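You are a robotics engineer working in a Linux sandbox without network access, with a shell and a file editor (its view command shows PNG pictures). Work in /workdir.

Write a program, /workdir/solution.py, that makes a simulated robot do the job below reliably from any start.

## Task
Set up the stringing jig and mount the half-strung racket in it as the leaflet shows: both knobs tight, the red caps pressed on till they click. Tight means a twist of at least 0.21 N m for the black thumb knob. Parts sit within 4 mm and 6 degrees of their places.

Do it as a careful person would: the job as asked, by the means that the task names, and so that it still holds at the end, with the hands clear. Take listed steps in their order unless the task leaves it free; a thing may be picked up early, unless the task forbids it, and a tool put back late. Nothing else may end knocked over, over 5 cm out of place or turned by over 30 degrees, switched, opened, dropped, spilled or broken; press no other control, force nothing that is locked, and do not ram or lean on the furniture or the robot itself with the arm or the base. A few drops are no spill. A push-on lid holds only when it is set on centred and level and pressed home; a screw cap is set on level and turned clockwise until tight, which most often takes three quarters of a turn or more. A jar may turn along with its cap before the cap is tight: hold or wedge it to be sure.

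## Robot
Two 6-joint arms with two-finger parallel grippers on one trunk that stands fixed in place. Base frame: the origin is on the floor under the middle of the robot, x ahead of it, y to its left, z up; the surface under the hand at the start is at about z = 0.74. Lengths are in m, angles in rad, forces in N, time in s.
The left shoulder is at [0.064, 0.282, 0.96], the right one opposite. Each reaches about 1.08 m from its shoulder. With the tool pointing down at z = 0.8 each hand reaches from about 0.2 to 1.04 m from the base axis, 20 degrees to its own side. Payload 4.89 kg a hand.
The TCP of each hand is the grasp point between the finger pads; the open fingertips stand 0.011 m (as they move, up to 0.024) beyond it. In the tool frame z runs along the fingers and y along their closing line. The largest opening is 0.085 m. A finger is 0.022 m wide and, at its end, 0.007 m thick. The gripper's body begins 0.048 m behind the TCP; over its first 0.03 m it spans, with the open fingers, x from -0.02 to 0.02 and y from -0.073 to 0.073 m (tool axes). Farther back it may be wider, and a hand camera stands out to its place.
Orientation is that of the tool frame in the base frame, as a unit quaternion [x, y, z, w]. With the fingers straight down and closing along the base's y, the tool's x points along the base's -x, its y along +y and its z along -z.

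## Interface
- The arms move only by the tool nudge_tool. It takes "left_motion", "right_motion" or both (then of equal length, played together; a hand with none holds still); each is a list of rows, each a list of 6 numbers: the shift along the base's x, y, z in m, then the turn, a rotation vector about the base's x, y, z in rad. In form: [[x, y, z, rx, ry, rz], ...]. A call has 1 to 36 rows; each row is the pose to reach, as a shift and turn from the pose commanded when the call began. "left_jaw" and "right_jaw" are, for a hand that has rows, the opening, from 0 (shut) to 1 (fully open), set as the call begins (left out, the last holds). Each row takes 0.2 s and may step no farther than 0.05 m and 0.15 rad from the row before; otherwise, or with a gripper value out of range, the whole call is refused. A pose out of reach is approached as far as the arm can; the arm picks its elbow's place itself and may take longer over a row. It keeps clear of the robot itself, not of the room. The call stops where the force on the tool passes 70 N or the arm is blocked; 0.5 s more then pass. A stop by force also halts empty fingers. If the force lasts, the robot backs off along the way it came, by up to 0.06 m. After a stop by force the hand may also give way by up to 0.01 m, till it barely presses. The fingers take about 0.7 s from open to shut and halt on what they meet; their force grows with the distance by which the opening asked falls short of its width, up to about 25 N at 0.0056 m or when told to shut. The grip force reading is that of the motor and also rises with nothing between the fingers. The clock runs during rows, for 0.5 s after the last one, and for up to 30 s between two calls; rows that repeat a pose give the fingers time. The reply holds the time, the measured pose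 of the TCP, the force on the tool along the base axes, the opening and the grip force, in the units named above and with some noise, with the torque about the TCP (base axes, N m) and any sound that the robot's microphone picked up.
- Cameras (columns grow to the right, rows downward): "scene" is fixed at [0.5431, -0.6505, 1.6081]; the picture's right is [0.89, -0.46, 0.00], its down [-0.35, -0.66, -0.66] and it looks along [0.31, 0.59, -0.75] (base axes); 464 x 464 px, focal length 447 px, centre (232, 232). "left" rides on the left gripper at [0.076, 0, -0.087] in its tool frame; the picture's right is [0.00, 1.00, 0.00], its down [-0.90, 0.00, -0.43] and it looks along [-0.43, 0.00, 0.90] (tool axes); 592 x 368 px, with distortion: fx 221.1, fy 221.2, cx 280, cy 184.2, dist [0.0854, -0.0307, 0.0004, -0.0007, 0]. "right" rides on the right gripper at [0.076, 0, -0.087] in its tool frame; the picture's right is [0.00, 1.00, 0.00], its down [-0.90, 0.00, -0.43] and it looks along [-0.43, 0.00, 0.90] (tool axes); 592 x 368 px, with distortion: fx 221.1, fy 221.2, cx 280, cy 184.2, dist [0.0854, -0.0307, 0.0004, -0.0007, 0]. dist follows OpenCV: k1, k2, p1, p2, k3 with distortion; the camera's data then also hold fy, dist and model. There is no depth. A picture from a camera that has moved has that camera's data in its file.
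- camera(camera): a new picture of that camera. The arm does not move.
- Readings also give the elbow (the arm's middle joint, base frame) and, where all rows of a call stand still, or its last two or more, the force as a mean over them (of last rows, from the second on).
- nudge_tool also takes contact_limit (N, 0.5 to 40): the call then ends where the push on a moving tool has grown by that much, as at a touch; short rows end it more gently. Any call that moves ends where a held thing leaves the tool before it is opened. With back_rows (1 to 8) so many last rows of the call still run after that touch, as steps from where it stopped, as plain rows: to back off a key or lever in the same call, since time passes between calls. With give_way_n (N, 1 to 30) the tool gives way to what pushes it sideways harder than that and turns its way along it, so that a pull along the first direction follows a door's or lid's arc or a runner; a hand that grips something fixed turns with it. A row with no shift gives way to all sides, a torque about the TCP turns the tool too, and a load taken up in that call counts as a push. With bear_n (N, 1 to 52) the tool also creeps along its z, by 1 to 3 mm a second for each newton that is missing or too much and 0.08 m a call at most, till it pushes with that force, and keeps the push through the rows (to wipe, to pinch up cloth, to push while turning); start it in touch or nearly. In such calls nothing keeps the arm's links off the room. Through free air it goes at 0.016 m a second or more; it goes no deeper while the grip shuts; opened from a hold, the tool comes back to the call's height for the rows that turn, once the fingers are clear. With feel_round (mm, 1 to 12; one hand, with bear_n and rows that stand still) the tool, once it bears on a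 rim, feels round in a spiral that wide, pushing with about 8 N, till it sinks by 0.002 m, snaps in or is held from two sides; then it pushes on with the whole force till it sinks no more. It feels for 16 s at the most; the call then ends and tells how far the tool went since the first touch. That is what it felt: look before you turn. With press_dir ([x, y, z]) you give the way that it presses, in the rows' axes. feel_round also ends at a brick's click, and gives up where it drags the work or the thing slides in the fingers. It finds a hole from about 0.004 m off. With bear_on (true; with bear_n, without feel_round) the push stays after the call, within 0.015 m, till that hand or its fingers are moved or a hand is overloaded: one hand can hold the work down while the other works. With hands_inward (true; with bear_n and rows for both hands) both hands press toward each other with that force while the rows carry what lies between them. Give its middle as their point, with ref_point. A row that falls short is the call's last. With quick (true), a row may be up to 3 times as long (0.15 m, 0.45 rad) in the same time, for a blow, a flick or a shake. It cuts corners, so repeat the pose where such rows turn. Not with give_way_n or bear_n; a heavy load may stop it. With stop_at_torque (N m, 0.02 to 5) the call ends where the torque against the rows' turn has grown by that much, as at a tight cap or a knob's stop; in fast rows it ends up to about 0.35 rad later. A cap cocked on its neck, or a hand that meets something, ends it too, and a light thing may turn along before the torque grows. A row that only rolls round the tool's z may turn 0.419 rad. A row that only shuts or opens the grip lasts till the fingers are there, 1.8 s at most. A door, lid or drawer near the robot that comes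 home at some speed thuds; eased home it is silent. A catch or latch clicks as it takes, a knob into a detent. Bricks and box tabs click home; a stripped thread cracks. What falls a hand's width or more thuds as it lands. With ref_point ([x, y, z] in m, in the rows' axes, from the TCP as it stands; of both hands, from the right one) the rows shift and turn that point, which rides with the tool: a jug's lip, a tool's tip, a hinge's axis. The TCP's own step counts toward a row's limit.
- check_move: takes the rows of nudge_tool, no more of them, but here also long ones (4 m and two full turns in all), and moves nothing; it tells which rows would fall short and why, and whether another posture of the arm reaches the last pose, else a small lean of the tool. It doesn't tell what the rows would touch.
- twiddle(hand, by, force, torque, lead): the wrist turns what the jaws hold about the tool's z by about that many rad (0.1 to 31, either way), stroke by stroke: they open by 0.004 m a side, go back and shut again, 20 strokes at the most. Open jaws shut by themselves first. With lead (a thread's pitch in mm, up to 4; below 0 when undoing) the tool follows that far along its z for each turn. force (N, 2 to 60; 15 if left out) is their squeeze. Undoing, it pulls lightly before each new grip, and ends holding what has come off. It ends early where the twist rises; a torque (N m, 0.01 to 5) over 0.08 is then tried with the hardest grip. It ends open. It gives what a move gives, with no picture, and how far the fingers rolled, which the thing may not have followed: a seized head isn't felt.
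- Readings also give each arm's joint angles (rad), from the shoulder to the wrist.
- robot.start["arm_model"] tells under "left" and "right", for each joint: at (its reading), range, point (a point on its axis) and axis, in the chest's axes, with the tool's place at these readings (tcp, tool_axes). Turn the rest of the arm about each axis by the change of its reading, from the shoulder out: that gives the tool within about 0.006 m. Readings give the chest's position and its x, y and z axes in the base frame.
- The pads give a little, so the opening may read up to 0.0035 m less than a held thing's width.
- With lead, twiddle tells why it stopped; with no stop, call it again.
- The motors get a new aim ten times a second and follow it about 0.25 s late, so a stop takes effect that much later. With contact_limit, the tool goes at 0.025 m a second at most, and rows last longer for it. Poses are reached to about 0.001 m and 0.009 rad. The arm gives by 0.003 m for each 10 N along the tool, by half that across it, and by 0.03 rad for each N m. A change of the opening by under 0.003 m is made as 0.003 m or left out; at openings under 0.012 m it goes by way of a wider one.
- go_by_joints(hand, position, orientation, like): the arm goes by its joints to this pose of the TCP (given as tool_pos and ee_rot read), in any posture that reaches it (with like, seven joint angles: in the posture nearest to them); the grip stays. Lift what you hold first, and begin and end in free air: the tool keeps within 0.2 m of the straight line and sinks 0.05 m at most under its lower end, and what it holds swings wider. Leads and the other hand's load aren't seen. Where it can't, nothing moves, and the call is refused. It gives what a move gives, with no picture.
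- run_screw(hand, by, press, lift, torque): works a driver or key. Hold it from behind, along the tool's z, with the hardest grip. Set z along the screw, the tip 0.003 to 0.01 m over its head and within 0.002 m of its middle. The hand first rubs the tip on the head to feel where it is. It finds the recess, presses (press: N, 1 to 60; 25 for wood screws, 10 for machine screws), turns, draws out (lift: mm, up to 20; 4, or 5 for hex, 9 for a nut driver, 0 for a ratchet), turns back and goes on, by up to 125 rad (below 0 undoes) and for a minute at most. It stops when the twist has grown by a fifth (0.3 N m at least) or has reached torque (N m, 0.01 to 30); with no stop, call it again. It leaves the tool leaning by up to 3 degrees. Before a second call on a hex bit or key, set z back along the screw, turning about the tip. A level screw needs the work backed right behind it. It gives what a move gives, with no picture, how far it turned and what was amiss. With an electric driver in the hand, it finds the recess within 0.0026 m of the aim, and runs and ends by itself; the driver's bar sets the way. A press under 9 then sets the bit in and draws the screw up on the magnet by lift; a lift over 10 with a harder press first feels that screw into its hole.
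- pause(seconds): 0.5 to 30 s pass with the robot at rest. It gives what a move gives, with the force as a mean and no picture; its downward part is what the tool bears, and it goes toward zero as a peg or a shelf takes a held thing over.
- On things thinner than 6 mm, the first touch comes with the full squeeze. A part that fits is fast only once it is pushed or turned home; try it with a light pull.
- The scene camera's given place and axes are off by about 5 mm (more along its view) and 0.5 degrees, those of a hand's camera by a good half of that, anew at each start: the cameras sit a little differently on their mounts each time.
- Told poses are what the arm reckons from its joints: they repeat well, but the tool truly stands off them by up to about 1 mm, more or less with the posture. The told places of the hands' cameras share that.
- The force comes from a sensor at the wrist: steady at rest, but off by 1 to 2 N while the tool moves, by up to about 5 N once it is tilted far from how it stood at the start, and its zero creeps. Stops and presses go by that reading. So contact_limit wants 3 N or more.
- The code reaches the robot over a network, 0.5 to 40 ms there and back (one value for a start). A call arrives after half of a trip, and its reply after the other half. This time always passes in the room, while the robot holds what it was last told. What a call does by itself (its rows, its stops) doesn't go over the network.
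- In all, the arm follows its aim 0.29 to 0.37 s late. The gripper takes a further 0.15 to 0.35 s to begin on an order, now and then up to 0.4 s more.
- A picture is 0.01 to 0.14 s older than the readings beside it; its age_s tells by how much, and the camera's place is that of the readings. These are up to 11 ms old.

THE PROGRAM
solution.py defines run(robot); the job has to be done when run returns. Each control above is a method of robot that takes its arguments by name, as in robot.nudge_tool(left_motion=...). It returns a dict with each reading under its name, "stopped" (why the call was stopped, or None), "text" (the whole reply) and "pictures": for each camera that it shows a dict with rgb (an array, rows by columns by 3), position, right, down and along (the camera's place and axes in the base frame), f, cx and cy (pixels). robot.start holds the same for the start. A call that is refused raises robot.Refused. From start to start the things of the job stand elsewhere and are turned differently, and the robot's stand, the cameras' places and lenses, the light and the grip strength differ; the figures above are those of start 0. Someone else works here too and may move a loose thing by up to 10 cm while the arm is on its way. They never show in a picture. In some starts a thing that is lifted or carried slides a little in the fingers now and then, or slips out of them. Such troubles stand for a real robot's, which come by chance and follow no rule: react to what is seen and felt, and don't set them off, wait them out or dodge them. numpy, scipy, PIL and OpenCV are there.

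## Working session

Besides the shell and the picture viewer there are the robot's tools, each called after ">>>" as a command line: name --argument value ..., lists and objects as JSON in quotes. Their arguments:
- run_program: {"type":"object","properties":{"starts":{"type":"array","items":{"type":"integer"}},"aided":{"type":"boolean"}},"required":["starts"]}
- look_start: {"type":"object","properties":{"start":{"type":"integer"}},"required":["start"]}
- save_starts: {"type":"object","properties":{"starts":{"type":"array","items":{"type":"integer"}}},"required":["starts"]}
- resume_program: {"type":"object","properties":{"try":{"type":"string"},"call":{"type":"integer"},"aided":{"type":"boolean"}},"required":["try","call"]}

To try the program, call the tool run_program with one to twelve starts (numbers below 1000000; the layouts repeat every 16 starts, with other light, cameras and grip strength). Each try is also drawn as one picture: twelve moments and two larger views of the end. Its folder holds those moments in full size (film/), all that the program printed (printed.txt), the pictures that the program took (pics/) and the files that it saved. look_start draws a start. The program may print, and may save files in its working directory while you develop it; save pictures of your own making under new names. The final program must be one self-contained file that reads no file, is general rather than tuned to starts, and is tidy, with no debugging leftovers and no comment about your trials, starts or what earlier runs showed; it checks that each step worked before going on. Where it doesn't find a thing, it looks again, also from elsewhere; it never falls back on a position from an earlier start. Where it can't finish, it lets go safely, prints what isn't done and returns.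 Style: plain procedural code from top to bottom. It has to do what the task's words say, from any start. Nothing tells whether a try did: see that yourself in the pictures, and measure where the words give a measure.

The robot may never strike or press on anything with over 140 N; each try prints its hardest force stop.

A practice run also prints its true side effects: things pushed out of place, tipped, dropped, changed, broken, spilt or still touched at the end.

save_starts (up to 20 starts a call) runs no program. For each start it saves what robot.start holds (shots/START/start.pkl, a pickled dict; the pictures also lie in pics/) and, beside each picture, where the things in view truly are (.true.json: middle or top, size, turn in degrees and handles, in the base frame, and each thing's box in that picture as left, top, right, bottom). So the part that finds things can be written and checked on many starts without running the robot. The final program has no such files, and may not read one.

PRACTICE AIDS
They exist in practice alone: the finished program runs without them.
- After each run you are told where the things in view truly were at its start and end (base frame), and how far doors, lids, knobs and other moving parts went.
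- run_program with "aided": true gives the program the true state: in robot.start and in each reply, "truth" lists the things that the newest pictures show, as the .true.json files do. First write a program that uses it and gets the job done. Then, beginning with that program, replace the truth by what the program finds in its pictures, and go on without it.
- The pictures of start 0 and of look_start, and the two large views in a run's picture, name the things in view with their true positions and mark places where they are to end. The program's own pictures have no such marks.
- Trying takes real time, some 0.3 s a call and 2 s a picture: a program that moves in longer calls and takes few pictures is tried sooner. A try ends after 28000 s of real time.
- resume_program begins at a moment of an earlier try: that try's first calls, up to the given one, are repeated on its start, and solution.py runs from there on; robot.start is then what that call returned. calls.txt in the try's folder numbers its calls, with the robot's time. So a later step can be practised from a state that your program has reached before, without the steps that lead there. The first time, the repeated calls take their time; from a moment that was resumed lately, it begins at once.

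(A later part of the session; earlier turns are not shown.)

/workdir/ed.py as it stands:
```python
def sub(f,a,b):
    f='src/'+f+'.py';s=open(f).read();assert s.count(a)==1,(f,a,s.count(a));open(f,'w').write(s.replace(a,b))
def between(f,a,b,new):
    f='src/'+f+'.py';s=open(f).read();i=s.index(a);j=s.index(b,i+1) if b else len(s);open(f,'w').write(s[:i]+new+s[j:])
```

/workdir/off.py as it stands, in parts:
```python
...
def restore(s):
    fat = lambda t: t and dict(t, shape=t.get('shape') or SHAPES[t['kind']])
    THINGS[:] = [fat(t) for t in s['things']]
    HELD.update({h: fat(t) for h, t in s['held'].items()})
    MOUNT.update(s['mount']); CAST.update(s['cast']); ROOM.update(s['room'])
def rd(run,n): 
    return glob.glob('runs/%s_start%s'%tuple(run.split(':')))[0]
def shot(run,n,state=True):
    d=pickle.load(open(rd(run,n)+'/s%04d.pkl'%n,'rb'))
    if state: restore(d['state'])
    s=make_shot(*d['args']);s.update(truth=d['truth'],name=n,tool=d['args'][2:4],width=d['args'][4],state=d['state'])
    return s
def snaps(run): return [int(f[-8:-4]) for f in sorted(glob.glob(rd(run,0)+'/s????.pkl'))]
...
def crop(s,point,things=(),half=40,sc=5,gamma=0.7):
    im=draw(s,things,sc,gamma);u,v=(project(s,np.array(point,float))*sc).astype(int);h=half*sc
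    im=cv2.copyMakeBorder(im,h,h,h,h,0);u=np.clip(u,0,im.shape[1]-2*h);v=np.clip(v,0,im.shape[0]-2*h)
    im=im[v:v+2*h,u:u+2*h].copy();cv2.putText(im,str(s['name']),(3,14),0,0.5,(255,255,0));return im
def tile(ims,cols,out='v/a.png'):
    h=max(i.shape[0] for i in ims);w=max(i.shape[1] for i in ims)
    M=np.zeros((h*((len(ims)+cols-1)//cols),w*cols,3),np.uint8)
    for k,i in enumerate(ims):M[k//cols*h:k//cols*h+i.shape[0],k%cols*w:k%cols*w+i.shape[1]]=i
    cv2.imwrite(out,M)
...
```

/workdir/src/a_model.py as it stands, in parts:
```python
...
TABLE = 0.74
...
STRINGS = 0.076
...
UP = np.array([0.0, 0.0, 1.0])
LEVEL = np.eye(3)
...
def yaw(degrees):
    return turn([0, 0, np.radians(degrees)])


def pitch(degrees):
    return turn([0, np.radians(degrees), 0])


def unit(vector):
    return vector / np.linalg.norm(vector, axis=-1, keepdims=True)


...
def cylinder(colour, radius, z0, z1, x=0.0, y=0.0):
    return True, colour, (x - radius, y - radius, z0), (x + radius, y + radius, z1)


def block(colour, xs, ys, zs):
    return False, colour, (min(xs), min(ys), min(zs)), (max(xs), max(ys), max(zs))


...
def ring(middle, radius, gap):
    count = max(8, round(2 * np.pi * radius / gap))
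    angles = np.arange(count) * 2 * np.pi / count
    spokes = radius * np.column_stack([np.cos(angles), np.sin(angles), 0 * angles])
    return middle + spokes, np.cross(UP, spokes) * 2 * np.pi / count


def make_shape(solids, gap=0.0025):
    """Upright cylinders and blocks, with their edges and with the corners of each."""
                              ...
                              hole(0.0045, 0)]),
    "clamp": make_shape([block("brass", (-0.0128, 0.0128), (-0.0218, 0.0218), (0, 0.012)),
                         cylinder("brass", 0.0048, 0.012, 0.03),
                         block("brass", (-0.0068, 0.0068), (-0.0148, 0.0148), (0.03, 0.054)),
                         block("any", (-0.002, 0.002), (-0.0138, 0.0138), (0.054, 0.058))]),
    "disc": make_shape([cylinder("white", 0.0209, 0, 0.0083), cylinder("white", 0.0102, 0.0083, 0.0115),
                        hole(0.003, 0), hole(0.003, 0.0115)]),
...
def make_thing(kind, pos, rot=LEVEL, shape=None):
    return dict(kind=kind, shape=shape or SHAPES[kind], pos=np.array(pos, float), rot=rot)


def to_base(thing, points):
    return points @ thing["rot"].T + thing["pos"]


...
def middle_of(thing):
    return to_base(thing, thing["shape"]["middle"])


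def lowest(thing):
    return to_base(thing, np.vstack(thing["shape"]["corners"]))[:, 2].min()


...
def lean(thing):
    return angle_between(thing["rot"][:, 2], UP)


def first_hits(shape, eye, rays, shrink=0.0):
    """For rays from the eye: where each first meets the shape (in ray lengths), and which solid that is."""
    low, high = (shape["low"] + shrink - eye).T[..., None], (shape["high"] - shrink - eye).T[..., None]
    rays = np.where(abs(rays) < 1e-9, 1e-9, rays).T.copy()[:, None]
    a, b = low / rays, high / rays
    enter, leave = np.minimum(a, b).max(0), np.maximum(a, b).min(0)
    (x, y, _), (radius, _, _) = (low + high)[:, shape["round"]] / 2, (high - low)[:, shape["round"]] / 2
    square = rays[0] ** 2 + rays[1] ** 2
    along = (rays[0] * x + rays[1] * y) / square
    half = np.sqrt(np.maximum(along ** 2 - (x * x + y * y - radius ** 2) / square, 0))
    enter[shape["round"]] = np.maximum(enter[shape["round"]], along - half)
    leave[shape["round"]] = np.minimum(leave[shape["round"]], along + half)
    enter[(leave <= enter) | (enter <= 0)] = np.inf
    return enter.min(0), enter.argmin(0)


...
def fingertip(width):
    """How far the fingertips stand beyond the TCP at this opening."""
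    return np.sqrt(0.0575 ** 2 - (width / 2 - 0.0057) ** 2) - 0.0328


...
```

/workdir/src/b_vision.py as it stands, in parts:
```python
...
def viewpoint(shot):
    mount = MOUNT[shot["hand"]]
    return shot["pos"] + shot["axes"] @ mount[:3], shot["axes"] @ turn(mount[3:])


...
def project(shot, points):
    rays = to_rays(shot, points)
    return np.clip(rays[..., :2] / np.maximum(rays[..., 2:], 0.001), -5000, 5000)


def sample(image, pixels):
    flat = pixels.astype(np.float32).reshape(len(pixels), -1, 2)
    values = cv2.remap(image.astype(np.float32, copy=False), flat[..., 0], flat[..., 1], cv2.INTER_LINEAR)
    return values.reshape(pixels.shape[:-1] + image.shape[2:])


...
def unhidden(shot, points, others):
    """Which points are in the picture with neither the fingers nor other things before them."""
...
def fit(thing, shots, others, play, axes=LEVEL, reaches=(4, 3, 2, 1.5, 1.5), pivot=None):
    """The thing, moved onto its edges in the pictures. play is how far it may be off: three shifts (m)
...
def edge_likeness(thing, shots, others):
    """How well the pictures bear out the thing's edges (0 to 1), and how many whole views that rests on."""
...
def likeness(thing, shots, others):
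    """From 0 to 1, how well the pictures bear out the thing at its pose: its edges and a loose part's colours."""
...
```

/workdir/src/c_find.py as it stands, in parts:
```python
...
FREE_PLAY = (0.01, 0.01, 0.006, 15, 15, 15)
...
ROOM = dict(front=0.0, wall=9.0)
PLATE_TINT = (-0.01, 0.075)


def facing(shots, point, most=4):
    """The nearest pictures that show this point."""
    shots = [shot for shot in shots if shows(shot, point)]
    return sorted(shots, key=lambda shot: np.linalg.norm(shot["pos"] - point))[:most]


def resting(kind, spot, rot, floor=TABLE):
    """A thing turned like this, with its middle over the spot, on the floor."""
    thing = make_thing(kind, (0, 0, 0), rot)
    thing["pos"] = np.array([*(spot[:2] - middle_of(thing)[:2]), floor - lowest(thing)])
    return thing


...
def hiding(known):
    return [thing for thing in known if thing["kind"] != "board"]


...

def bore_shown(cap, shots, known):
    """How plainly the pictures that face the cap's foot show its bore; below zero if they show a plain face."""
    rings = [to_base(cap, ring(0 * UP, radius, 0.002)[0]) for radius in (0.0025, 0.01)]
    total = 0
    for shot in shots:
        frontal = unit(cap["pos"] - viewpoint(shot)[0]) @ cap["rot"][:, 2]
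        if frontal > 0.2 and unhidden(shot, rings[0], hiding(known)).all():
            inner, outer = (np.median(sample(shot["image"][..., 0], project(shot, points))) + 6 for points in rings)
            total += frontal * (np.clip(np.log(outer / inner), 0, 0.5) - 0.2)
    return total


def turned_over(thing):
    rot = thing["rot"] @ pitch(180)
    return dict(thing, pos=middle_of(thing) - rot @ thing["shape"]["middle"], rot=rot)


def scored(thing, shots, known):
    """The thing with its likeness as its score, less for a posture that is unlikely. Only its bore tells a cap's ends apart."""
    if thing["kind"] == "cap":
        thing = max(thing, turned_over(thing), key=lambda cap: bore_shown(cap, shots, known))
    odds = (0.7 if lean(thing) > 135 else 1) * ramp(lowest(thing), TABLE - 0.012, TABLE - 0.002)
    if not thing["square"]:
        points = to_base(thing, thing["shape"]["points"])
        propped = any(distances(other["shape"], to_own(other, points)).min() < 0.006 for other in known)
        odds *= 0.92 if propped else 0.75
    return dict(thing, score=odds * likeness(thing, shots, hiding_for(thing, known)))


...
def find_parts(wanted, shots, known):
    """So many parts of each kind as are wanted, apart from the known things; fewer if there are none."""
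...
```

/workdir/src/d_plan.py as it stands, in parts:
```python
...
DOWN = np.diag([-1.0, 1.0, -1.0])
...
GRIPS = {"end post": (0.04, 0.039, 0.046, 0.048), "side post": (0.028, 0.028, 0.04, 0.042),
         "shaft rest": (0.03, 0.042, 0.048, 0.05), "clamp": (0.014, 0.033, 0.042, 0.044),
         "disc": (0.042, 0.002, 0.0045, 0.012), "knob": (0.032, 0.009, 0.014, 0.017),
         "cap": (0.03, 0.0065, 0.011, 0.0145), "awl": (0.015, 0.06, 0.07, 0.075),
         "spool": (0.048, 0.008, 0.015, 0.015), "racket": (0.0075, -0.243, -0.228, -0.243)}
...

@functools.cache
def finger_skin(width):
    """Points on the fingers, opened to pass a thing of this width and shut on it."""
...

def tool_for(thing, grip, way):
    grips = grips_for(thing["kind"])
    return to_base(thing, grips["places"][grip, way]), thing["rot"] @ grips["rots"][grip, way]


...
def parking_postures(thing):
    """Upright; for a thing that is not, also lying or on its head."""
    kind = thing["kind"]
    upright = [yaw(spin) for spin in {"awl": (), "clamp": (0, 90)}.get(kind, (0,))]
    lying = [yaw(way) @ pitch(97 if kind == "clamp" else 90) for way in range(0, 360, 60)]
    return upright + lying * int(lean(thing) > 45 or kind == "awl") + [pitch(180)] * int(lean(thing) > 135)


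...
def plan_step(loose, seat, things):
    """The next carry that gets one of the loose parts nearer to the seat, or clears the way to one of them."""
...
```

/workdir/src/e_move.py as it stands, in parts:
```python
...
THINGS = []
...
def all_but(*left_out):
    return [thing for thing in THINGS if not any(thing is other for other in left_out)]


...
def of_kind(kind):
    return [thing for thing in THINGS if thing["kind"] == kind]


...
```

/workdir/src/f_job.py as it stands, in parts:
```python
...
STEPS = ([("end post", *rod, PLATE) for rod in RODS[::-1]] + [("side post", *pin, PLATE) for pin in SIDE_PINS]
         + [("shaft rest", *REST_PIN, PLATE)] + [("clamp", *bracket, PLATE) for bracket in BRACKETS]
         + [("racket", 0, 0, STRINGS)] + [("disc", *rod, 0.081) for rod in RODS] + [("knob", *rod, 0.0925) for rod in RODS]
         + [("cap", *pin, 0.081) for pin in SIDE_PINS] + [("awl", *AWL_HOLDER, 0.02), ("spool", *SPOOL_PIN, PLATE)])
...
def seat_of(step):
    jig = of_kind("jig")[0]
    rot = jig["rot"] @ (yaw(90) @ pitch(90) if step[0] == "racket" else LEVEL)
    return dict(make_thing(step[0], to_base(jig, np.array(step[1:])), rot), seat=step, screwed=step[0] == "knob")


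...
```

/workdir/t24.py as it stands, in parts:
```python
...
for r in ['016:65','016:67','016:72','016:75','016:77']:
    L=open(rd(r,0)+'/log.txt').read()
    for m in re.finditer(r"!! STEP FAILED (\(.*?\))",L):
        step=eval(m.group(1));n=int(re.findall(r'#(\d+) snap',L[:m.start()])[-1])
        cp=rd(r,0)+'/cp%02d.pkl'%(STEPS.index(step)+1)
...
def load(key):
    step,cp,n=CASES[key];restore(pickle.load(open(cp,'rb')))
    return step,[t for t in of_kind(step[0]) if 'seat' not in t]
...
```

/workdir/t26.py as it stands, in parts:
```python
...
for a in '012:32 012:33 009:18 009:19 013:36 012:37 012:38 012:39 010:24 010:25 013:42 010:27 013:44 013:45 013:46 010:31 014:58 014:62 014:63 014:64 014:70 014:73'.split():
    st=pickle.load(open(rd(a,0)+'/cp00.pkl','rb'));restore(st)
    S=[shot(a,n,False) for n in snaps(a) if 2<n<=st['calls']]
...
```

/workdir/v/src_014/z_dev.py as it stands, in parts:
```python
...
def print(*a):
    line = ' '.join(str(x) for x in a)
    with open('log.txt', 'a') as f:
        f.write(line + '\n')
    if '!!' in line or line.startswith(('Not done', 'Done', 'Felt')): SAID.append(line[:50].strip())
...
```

View /workdir/v/a.png

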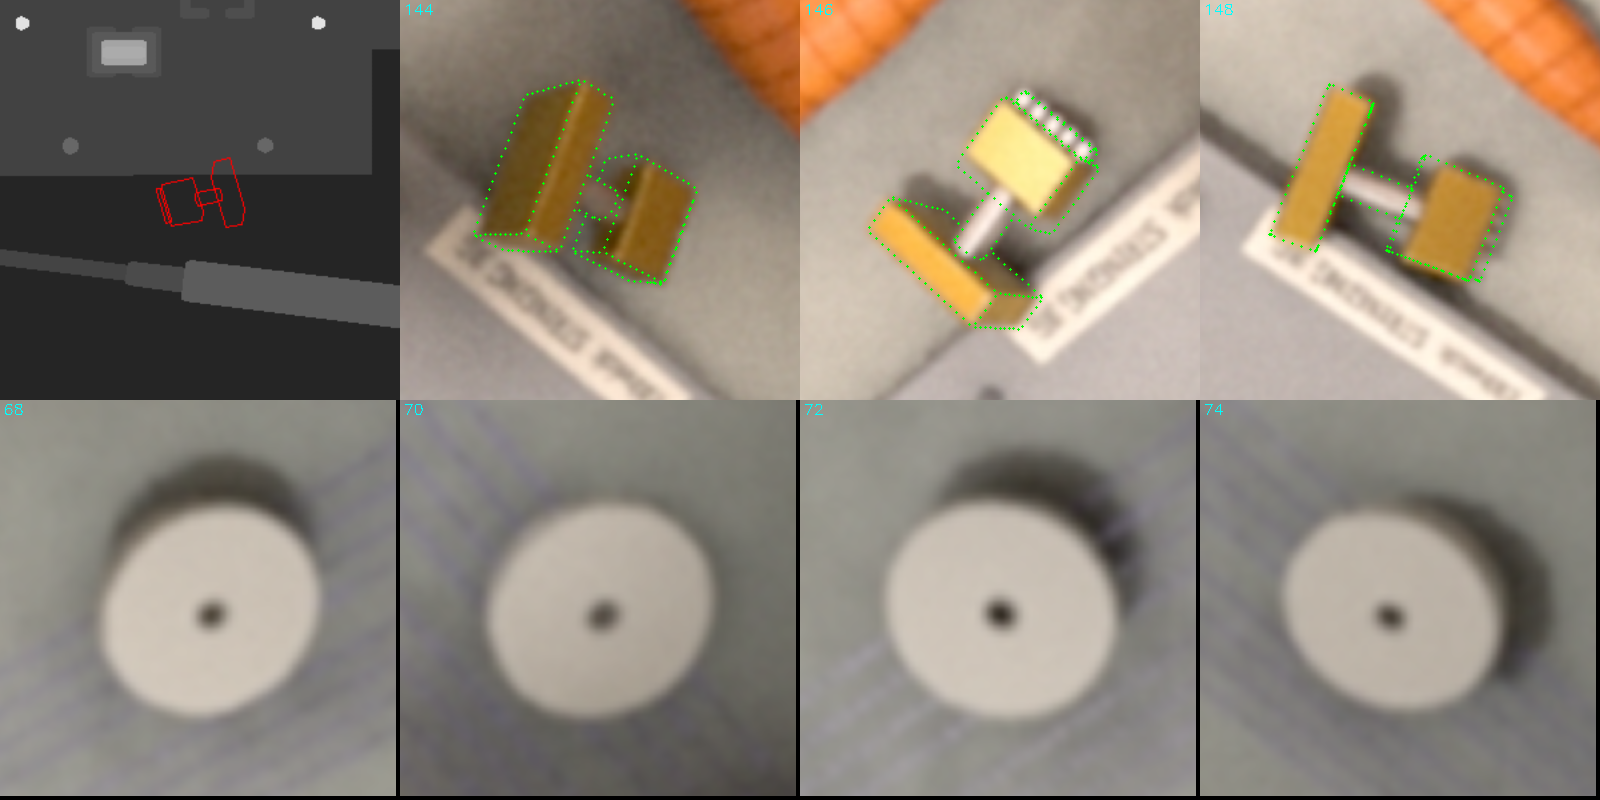

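```bash
cd /workdir && cat > t29.py <<'E'
from off import *
ims=[]
for a in '012:32 009:19 013:36 012:37 014:62 014:63 014:70 014:73'.split():
    st=pickle.load(open(rd(a,0)+'/cp00.pkl','rb'));restore(st)
    S=[shot(a,n,False) for n in snaps(a) if 2<n<=st['calls']]
    d=of_kind('disc')[0]
    ims+=[crop(s,middle_of(d),[],half=33,sc=3) for s in facing(S,middle_of(d))[:2]]
import re
L=open(rd('017:18',0)+'/log.txt').read()
ns=[int(n) for n in re.findall(r'#(\d+) snap',L[L.index('!! HUNT clamp'):])[:4]]
print(ns)
for n in ns+ns:
    s=shot('017:18',n);ims.append(crop(s,[0.7804,0.0189,0.7653],[],half=50,sc=2))
tile(ims[:20],8)
E
python t29.py
```

```text
[62, 64, 66, 68]
```

View /workdir/v/a.png

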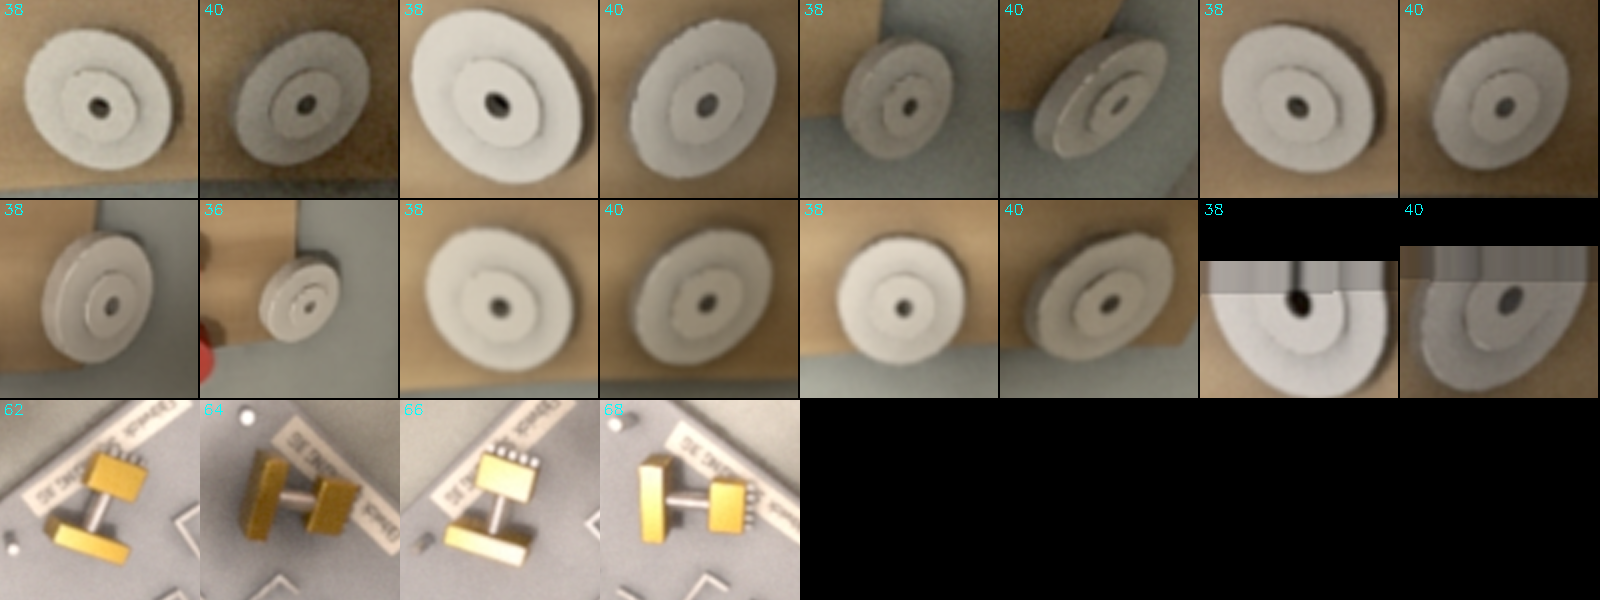

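```bash
cd /workdir && cat > t30.py <<'E'
from off import *
r='017:18'
A=[shot(r,n) for n in (62,64,66,68)]
sA=shot(r,70) if 70 in snaps(r) else shot(r,[n for n in snaps(r) if n>68][0])
ta=[t for t in of_kind('clamp') if lean(t)>45]
restore(pickle.load(open(rd(r,0)+'/cp07.pkl','rb')))
B=[shot(r,n,False) for n in (142,144,146,148) if n in snaps(r)]
tb=[t for t in of_kind('clamp') if lean(t)>45][0]
if not ta:
    ta=find_parts({'clamp':1},A,[t for t in THINGS if t is not tb])
ta=ta[0]
def mk(p):
    bx,by,bz,sr,hx,hy,h0,h1=p
    return make_shape([block("brass", (-bx,bx), (-by,by), (0, bz)), cylinder("metal", sr, bz, h0),
                         block("brass", (-hx,hx), (-hy,hy), (h0,h1)), block("any", (-0.002, 0.002), (-0.0138, 0.0138), (h1, 0.058))])
def sc(p,show=False):
    tot=0;ims=[]
    for t,S in((ta,A),(tb,B)):
        t=fit(dict(t,shape=mk(p)),S,[],FREE_PLAY);tot+=edge_likeness(t,S,[])[0]
        if show: print(lean(t),lowest(t),likeness(t,S,[]));ims+=[crop(s,middle_of(t),[t],half=40,sc=5) for s in S]
    if show: tile(ims,4)
    return tot/2
p=np.array([.0128,.0218,.012,.003,.0068,.0148,.034,.054]);best=sc(p);print(best)
for st in (0.001,0.0005):
  for k in range(8):
    for d in (st,-st):
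        while 1:
            q=p.copy();q[k]+=d;v=sc(q)
            if v>best+0.002: p,best=q,v
            else: break
  print(p,best)
sc(p,True)
E
python t30.py
```

```text
0.6030045621136992
[0.0118 0.0218 0.011  0.003  0.0058 0.0148 0.034  0.052 ] 0.6607066936194076
[0.0118 0.0213 0.011  0.003  0.0058 0.0148 0.0345 0.052 ] 0.667479305633902
98.25894698087855 0.7561167018678181 0.47469072176728405
100.27334170606885 0.7408905965681506 0.6645683250936629
```

View /workdir/v/a.png

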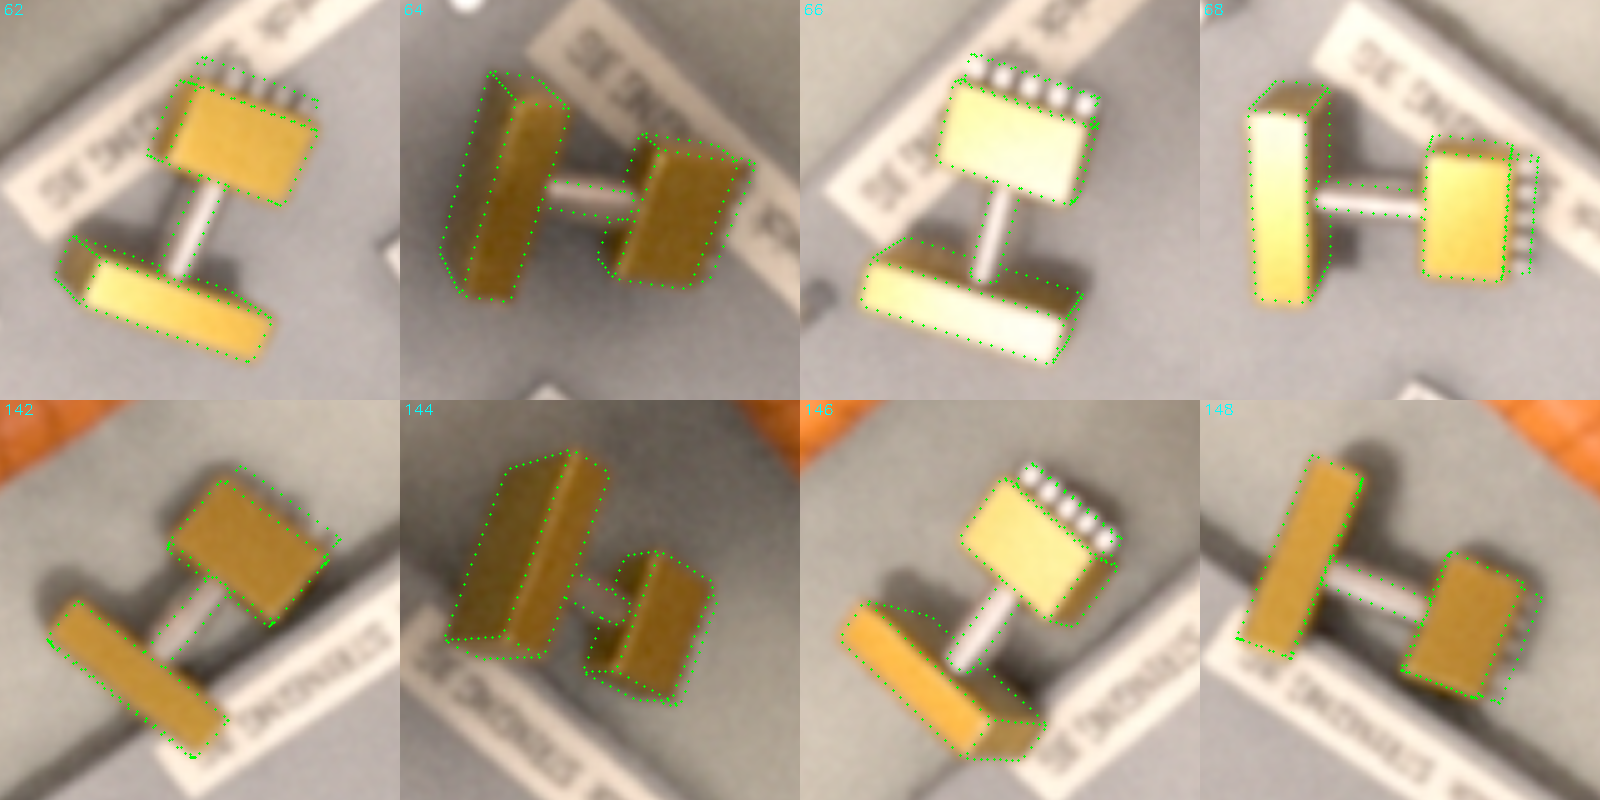

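```bash
cd /workdir && python - <<'E'
from ed import *
sub('a_model','''    "clamp": make_shape([block("brass", (-0.0128, 0.0128), (-0.0218, 0.0218), (0, 0.012)),
                         cylinder("brass", 0.0048, 0.012, 0.03),
                         block("brass", (-0.0068, 0.0068), (-0.0148, 0.0148), (0.03, 0.054)),
                         block("any", (-0.002, 0.002), (-0.0138, 0.0138), (0.054, 0.058))]),
''','''    "clamp": make_shape([block("brass", (-0.0124, 0.0124), (-0.0216, 0.0216), (0, 0.0115)),
                         cylinder("any", 0.003, 0.0115, 0.034),
                         block("brass", (-0.0063, 0.0063), (-0.0148, 0.0148), (0.034, 0.0525)),
                         block("any", (-0.002, 0.002), (-0.0138, 0.0138), (0.0525, 0.058))]),
''')
E
cat > t31.py <<'E'
from off import *
import re
def prof(d,s):
    g=s['image'].mean(2)+6
    return np.array([np.log(sample(g,project(s,to_base(d,ring(UP*0.0083,r,0.001)[0])))).mean() for r in (0.007,0.009,0.01,0.011,0.012,0.013,0.014,0.017)])
def boss(d,s):
    g=np.log(s['image'].mean(2)+6)
    P=np.array([to_base(d,UP*0.0095+r*ring(0*UP,1,0.2)[0]) for r in np.arange(0.007,0.0161,0.001)])
    v=sample(g,project(s,P))
    dd=v[:-4]+v[4:]-2*v[2:-2]
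    return np.median(np.abs(dd).max(0)),np.mean(dd.max(0))
for a in '012:32 012:33 009:18 009:19 013:36 012:37 012:38 012:39 013:42 013:44 013:45 013:46 014:58 014:62 014:63 014:64 014:70 014:73'.split():
    st=pickle.load(open(rd(a,0)+'/cp00.pkl','rb'));restore(st)
    S=[shot(a,n,False) for n in snaps(a) if 30<n<=st['calls']]
    print(a,' | '.join('l%.0f '%lean(d)+' '.join('%.0f/%.0f'%tuple(1000*np.array(boss(d,s))) for s in facing(S,middle_of(d))[:3]) for d in of_kind('disc')),flush=True)
S=[shot('017:17',n) for n in (68,70,72,74)]
restore(pickle.load(open(rd('017:17',0)+'/cp00.pkl','rb')))
d=resting('disc',np.array([0.6935,0.4291]),LEVEL,TABLE+0.008);d=fit(d,S,[],FREE_PLAY)
print('flipped',middle_of(d),['%.0f/%.0f'%tuple(1000*np.array(boss(d,s))) for s in S])
E
python t31.py
```

```text
012:32 l0 180/256 253/343 88/163 | l0 128/185 225/292 112/136
012:33 l0 157/242 251/311 111/180 | l0 166/212 271/354 83/138
009:18 l0 135/164 158/167 80/84 | l0 114/125 208/228 56/62
009:19 l0 169/304 181/191 84/183 | l0 182/209 319/324 77/112
013:36 l16 152/183 288/247 115/110 | l17 163/241 181/254 140/117
012:37 l0 166/269 188/235 88/137 | l0 103/150 156/133 89/70
012:38 l0 104/125 217/237 86/82 | l14 120/113 283/283
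012:39 l0 240/243 228/241 89/127 | l0 174/257 293/349 94/116
013:42 l0 186/290 204/207 103/165 | l0 143/183 97/131 274/389
013:44 l0 202/250 238/408 88/216 | l17 229/268 241/432 165/174
013:45 l0 131/223 269/308 141/162 | l16 166/228 263/220 84/62
013:46 l21 103/118 111/123 | l22 94/89 49/38 140/141
014:58 l0 160/255 241/257 69/138 | l0 165/179 60/111 275/335
014:62 l22 165/199 141/135 222/218 | l21 201/232 168/222 318/431
014:63 l0 131/168 174/185 65/76 | l0 134/153 47/72 209/246
014:64 l0 117/141 156/161 60/59 | l0 97/94 193/174 62/57
014:70 l0 115/130 162/241 69/84 | l11 57/85 284/264
014:73 l0 357/1791 323/1056 98/133 | l16 89/189 323/276 80/67
flipped [0.6934 0.4289 0.755 ] ['12/10', '14/9', '10/9', '10/10']
```

```bash
cd /workdir && cat > t32.py <<'E'
from off import *
RINGS = {"cap": (0.005, 0, -1), "disc": (0.0102, 0.0095, 1)}
def ring_vals(thing, shots, known):
    radius, level, side = RINGS[thing["kind"]]
    points = to_base(thing, UP * level + ring(0 * UP, 1, 0.2)[0] * (radius + np.arange(-3, 6)[:, None, None] * 0.001))
    out=[]
    for shot in shots:
        frontal = side * unit(viewpoint(shot)[0] - thing["pos"]) @ thing["rot"][:, 2]
        if frontal > 0.3 and unhidden(shot, points[3], hiding(known)).mean() > 0.8:
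            light = np.log(sample(shot["image"], project(shot, points)).mean(2) + 6)
            out.append('%.0f(%.1f)'%(1000*np.median(abs(np.diff(light[::2], 2, axis=0)).max(0)),frontal))
    return ' '.join(out)
for r,ns in [('016:67',range(548,560)),('016:72',range(509,520))]:
    S=[shot(r,n) for n in snaps(r) if n in ns]
    for c in of_kind('cap'):
            if 'seat' not in c: print(r,middle_of(c),ring_vals(turned_over(c),facing(S,middle_of(c),9),all_but(c)))
for a in '012:32 009:18 013:36 012:38 013:42 013:46 014:58 014:62 014:63 014:70 014:73'.split():
    st=pickle.load(open(rd(a,0)+'/cp00.pkl','rb'));restore(st)
    S=[shot(a,n,False) for n in snaps(a) if 2<n<=st['calls']]
    print(a,' | '.join(ring_vals(turned_over(c),facing(S,middle_of(c)),all_but(c)) for c in of_kind('cap')),flush=True)
    print('      disc',' | '.join(ring_vals(c,facing(S,middle_of(c)),all_but(c)) for c in of_kind('disc')),flush=True)
S=[shot('017:17',n) for n in (68,70,72,74)]
d=resting('disc',np.array([0.6935,0.4291]),LEVEL,TABLE+0.008);d=fit(d,S,[],FREE_PLAY);print(ring_vals(d,S,[]))
E
python t32.py
```

```text
016:67 [0.7728 0.1793 0.7648] 1496(0.8) 1393(0.9) 1098(0.9) 935(0.9) 1002(0.9) 839(0.9)
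016:72 [ 0.7623 -0.1365  0.7489] 849(0.8) 909(0.9) 765(0.9) 861(0.9) 781(0.9) 731(0.9)
012:32 44(0.9) 93(0.9) 29(0.7) | 39(0.9) 135(0.8) | 80(0.7) 57(0.6) 33(0.5) | 66(0.9) 26(0.9) 18(0.9) 28(0.8)
      disc 139(0.9) 229(0.9) 74(0.8) | 92(0.9) 207(0.8) 97(0.7) 84(0.7)
009:18 29(1.0) 27(0.8) | 28(0.8) 43(0.7) | 24(0.9) 52(0.9) 17(0.7) | 33(0.9) 60(0.8) 23(0.6)
      disc 116(1.0) 146(0.9) 72(0.8) | 98(0.9) 173(0.8) 48(0.8) 80(0.7)
013:36 33(0.9) 79(0.9) 29(0.7) | 34(0.9) 48(0.7) | 13(1.0) 12(0.9) 24(0.8) 13(0.8) | 28(0.8) 46(0.8) 40(0.6)
      disc 126(0.8) 241(0.5) 111(0.6) 78(0.5) | 157(0.8) 140(0.7) 128(0.5)
012:38 18(0.9) 53(0.9) 21(0.7) | 24(0.9) 49(0.7) | 18(0.8) 32(0.8) | 17(1.0) 14(0.8)
      disc 87(0.9) 125(0.8) 75(0.8) | 256(0.6)
013:42 13(0.9) 26(0.7) | 10(0.9) 26(0.9) 8(0.7) | 10(1.0) 7(0.9) 13(0.8) 8(0.8) | 18(1.0) 33(0.8) 14(0.8) 17(0.7)
      disc 189(1.0) 142(0.9) 71(0.8) 118(0.8) | 117(0.9) 86(0.8) 258(0.7) 93(0.7)
013:46 14(0.9) 22(0.8) 9(0.7) | 9(0.9) 15(0.9) 10(0.6) | 13(1.0) 23(0.8) 11(0.8) 11(0.7) | 40(1.0) 28(0.9) 23(0.8)
      disc 90(0.7) 100(0.7) | 83(0.7) 44(0.6) 118(0.4) 44(0.4)
014:58 22(0.9) 29(0.7) | 19(0.9) 34(0.9) 16(0.7) | 17(1.0) 46(0.8) 20(0.8) 24(0.7) | 17(1.0) 12(0.9) 14(0.8)
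      disc 190(1.0) 197(0.9) 68(0.8) 76(0.8) | 133(0.9) 53(0.8) 250(0.7) 73(0.7)
014:62 8(0.9) 17(0.9) 9(0.6) | 20(0.9) 26(0.8) 10(0.7) | 12(1.0) 27(0.8) 8(0.8) 9(0.8) | 24(1.0) 26(0.9) 29(0.8)
      disc 151(0.7) 116(0.6) 189(0.4) 95(0.4) | 142(0.7) 116(0.7)
014:63 14(0.9) 21(0.7) | 14(0.9) 14(0.9) 6(0.7) 11(0.6) | 14(0.9) 14(0.8) 15(0.5) 13(0.5) | 11(0.8) 17(0.8)
      disc 111(1.0) 133(0.9) 55(0.8) | 120(1.0) 42(0.8) 150(0.7) 55(0.7)
014:70 13(1.0) 8(0.8) | 15(0.9) 36(0.9) 14(0.7) | 18(0.9) 30(0.7) | 16(1.0) 35(0.8) 13(0.8) 23(0.8)
      disc 101(0.9) 181(0.8) 66(0.7) 43(0.7) | 222(0.6) 71(0.7)
014:73 38(0.9) 49(0.7) | 30(1.0) 32(0.9) 25(0.8) 30(0.7) | 35(1.0) 25(0.8) 92(0.7) 39(0.7) | 14(1.0) 11(0.9) 18(0.8) 15(0.8)
      disc 102(0.9) 70(0.8) | 69(0.7) 237(0.6) 79(0.5) 81(0.5)
10(0.9) 13(0.9) 9(0.9) 8(0.9)
```

```bash
cd /workdir && python - <<'E'
from ed import *
between('c_find','def bore_shown(','def scored(','''def ring_shown(thing, shots, known):
    """How plainly the pictures show the ring on one face of the thing; below zero if that face looks plain."""
    radius, level, side, contrast = RINGS[thing["kind"]]
    circles = to_base(thing, UP * level + ring(0 * UP, 1, 0.2)[0] * (radius + np.arange(-3, 6, 2)[:, None, None] / 1000))
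    total = 0
    for shot in shots:
        frontal = side * unit(viewpoint(shot)[0] - thing["pos"]) @ thing["rot"][:, 2]
        if frontal > 0.3 and unhidden(shot, circles[2], hiding(known)).mean() > 0.8:
            light = np.log(sample(shot["image"], project(shot, circles)).mean(2) + 6)
            total += frontal * (min(np.median(abs(np.diff(light, 2, axis=0)).max(0)) / contrast, 2) - 1)
    return total


''')
sub('c_find','''    """The thing with its likeness as its score, less for a posture that is unlikely. Only its bore tells a cap's ends apart."""
    if thing["kind"] == "cap":
        thing = max(thing, turned_over(thing), key=lambda cap: bore_shown(cap, shots, known))
''','''    """The thing, the right way round, with its likeness as its score; less for a posture that is unlikely."""
    if thing["kind"] in RINGS:
        thing = max(thing, turned_over(thing), key=lambda guess: ring_shown(guess, shots, known))
''')
sub('c_find','''PLATE_TINT = (-0.01, 0.075)
''','''PLATE_TINT = (-0.01, 0.075)
# The ring that tells a part's two faces apart: its radius and height, which way it faces, and its least contrast.
RINGS = {"cap": (0.005, 0, -1, 0.3), "disc": (0.0102, 0.0095, 1, 0.035)}
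''')
sub('a_model','''def first_hits(''','''def body_of(shape):
    """Which of its solids is the largest, and where the middle of that lies."""
    body = (shape["high"] - shape["low"]).prod(1).argmax()
    return body, (shape["low"][body] + shape["high"][body]) / 2


def turned_over(thing):
    middle, rot = body_of(thing["shape"])[1], thing["rot"] @ pitch(180)
    return dict(thing, pos=to_base(thing, middle) - rot @ middle, rot=rot)


def first_hits(''')
between('d_plan','@functools.cache\ndef grips_for','def tool_for','''def make_grip(kind, width, height, tilt, spins, cost):
    """A way to hold this kind: the tool's poses in the part's own frame, one for each turn about its axis."""
    sine, cosine = abs(np.sin(np.radians(tilt))), abs(np.cos(np.radians(tilt)))
    if abs(tilt) > 45:
        room = {"racket": 0.011, "clamp": 0.0225 - width / 2}.get(kind, width / 2) - 0.002 - 0.011 * cosine
        crossing = (0, 0, fingertip(width) - min(0.0052, room / sine))
    else:
        crossing = (0.005 * np.clip(tilt / 15, -1, 1), 0, fingertip(width))
        height = max(height, min(height, GRIPS[kind][1]) + 0.005 * sine)
    rots = np.array([yaw(spin) @ pitch(-tilt) @ DOWN for spin in spins])
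    return dict(width=width, height=height, tilt=tilt, cost=cost, rots=rots, places=UP * height - rots @ crossing)


def from_below(kind, grip):
    """The same grip for a part that stands on its head."""
    part = turned_over(make_thing(kind, 0 * UP))
    return dict(grip, height=part["pos"][2] - grip["height"], tilt=180 - grip["tilt"], cost=grip["cost"] + 0.6,
                rots=part["rot"] @ grip["rots"], places=to_base(part, grip["places"]))


@functools.cache
def grips_for(kind):
    """All the ways to hold this kind, as arrays by grip."""
    width, deep, shallow, middle = GRIPS[kind]
    if kind == "racket":
        grips = [make_grip(kind, width, height, side * tilt, [90 - 90 * side], extra + ((tilt - 90) / 35) ** 2)
                 for height, extra in ((deep, 0), (shallow, 0.6)) for side in (1, -1) for tilt in (90, 80, 100, 70, 110)]
    else:
        faces = [(width, [90, 270]), (0.03, [0, 180])] if kind == "clamp" else [(width, range(0, 360, 10))]
        forms = [(height, tilt, extra) for height, extra in ((deep, 0), (shallow, 0.6))
                 for tilt in (0, 8, 15, 22, 30, 38, 45, -8, -15, -22, -30, -38, -45)]
        forms += [(middle, side * tilt, 0) for tilt in (55, 62, 70, 80, 90, 105, 120, 132, 144) for side in (1, -1)]
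        grips = [make_grip(kind, width, height, tilt, spins, extra + (min(abs(tilt), 60) / 40) ** 2 + 0.1 * (tilt < 0))
                 for width, spins in faces for height, tilt, extra in forms]
    if kind in ("cap", "disc", "knob"):
        grips += [from_below(kind, grip) for grip in grips
                  if abs(grip["tilt"]) in (0, 15, 30, 45, 55, 62) and not deep + 0.004 < grip["height"] < middle]
    return {key: np.array([grip[key] for grip in grips]) for key in grips[0]}


''')
sub('d_plan','''    """Upright; for a thing that is not, also lying or on its head."""
    kind = thing["kind"]
    upright = [yaw(spin) for spin in {"awl": (), "clamp": (0, 90)}.get(kind, (0,))]
    lying = [yaw(way) @ pitch(97 if kind == "clamp" else 90) for way in range(0, 360, 60)]
''','''    """Upright; for a thing that is not, also lying or on its head. A disc is set on its edge so that it tips upright."""
    kind = thing["kind"]
    upright = [yaw(spin) for spin in {"awl": (), "clamp": (0, 90)}.get(kind, (0,))]
    lying = [yaw(way) @ pitch({"clamp": 97, "disc": 65}.get(kind, 90)) for way in range(0, 360, 60)]
''')
E
cat > t33.py <<'E'
from off import *
for k in ('cap','disc','knob'):
    g=grips_for(k);print(k,len(g['tilt']),[(int(t),round(1000*h,1)) for t,h in zip(g['tilt'][44:],g['height'][44:])])
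def show(p):
    g=grips_for(p['thing']['kind']);return '%s%s%d %.1f ->%s'%('*'*(p['thing']['kind']!=KIND),p['hand'][0].upper(),g['tilt'][p['grip']],p['cost'],'seat' if 'seat' in p['goal'] else 'l%.0f@%.2f,%.2f,%.3f'%(lean(p['goal']),*middle_of(p['goal'])[:2],lowest(p['goal'])))
for r in ('014:63','014:73'):
  for KIND,k in (('disc',10),('knob',12),('cap',14)):
   for where in (None,(0.86,0.07,TABLE+STRINGS+0.001),(0.70,0.2,TABLE)):
    restore(pickle.load(open(rd(r,0)+'/cp%02d.pkl'%k,'rb')))
    t=[t for t in of_kind(KIND) if 'seat' not in t][0]
    spot=np.array(where) if where else np.r_[middle_of(t)[:2],lowest(t)]
    t.update(resting(KIND,spot,pitch(180),spot[2]));out=[];t0=time.time()
    for _ in range(6):
        p=plan_step([t],seat_of(STEPS[k]),THINGS)
        if p['cost']==np.inf: out.append('FAIL');break
        out.append(show(p));p['thing'].update(p['goal'])
        if 'seat' in p['goal']: break
        if KIND=='disc' and 55<lean(p['thing'])<75: t.update(resting(KIND,middle_of(t),LEVEL,lowest(t)))
    print(r,KIND,spot,'%.0fs'%(time.time()-t0),' | '.join(out),flush=True)
E
timeout 560 python t33.py
```

```text
cap 55 [(180, np.float64(10.9)), (165, np.float64(9.6)), (150, np.float64(8.4)), (135, np.float64(7.4)), (195, np.float64(9.6)), (210, np.float64(8.4)), (225, np.float64(7.4)), (125, np.float64(2.9)), (235, np.float64(2.9)), (118, np.float64(2.9)), (242, np.float64(2.9))]
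disc 62 [(180, np.float64(6.3)), (165, np.float64(5.0)), (150, np.float64(3.8)), (135, np.float64(2.8)), (195, np.float64(5.0)), (210, np.float64(3.8)), (225, np.float64(2.8)), (180, np.float64(3.8)), (165, np.float64(3.8)), (150, np.float64(3.8)), (135, np.float64(2.8)), (195, np.float64(3.8)), (210, np.float64(3.8)), (225, np.float64(2.8)), (125, np.float64(-3.7)), (235, np.float64(-3.7)), (118, np.float64(-3.7)), (242, np.float64(-3.7))]
knob 55 [(180, np.float64(22.2)), (165, np.float64(20.9)), (150, np.float64(19.7)), (135, np.float64(18.7)), (195, np.float64(20.9)), (210, np.float64(19.7)), (225, np.float64(18.7)), (125, np.float64(14.2)), (235, np.float64(14.2)), (118, np.float64(14.2)), (242, np.float64(14.2))]
014:63 disc [0.9579 0.4537 0.748 ] 35s L225 6.3 ->l65@0.67,0.36,0.740 | L22 1.1 ->seat
014:63 disc [0.86  0.07  0.817] 9s L225 6.5 ->l65@0.67,0.28,0.740 | L22 1.1 ->seat
014:63 disc [0.7  0.2  0.74] 8s L225 6.0 ->l65@0.67,0.28,0.740 | L22 1.1 ->seat
014:63 knob [0.9141 0.3628 0.748 ] 41s L150 6.9 ->l90@0.67,0.19,0.740 | R30 3.1 ->l0@0.76,-0.14,0.740 | R0 0.2 ->seat
014:63 knob [0.86  0.07  0.817] 15s L150 8.6 ->l90@0.67,0.19,0.740 | R30 3.1 ->l0@0.76,-0.14,0.740 | R0 0.2 ->seat
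014:63 knob [0.7  0.2  0.74] 13s L150 6.5 ->l90@0.67,0.19,0.740 | R30 3.1 ->l0@0.76,-0.14,0.740 | R0 0.2 ->seat
014:63 cap [0.8583 0.5395 0.748 ] 21s L210 5.6 ->l90@0.67,0.44,0.740 | L30 1.8 ->seat
014:63 cap [0.86  0.07  0.817] 8s R150 5.7 ->l90@0.67,0.19,0.740 | L30 1.6 ->seat
014:63 cap [0.7  0.2  0.74] 8s R150 5.4 ->l90@0.67,0.19,0.740 | L30 1.6 ->seat
014:73 disc [0.8971 0.4618 0.748 ] 37s L225 6.2 ->l65@0.67,0.36,0.740 | L22 1.1 ->seat
014:73 disc [0.86  0.07  0.817] 9s L225 6.5 ->l65@0.67,0.28,0.740 | L22 1.1 ->seat
014:73 disc [0.7  0.2  0.74] 8s L225 6.0 ->l65@0.67,0.28,0.740 | L22 1.1 ->seat
014:73 knob [0.9852 0.3676 0.748 ] 41s L150 7.2 ->l90@0.67,0.19,0.740 | R30 3.1 ->l0@0.76,-0.14,0.740 | R0 0.2 ->seat
014:73 knob [0.86  0.07  0.817] 14s L150 8.6 ->l90@0.67,0.19,0.740 | R30 3.1 ->l0@0.76,-0.14,0.740 | R0 0.2 ->seat
014:73 knob [0.7  0.2  0.74] 13s L150 6.5 ->l90@0.67,0.19,0.740 | R30 3.1 ->l0@0.76,-0.14,0.740 | R0 0.2 ->seat
014:73 cap [0.8581 0.5383 0.748 ] 19s L150 5.7 ->l90@0.67,0.35,0.740 | L-30 1.8 ->seat
014:73 cap [0.86  0.07  0.817] 8s R150 5.7 ->l90@0.67,0.19,0.740 | L30 1.6 ->seat
014:73 cap [0.7  0.2  0.74] 8s R150 5.4 ->l90@0.67,0.19,0.740 | L30 1.6 ->seat
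```

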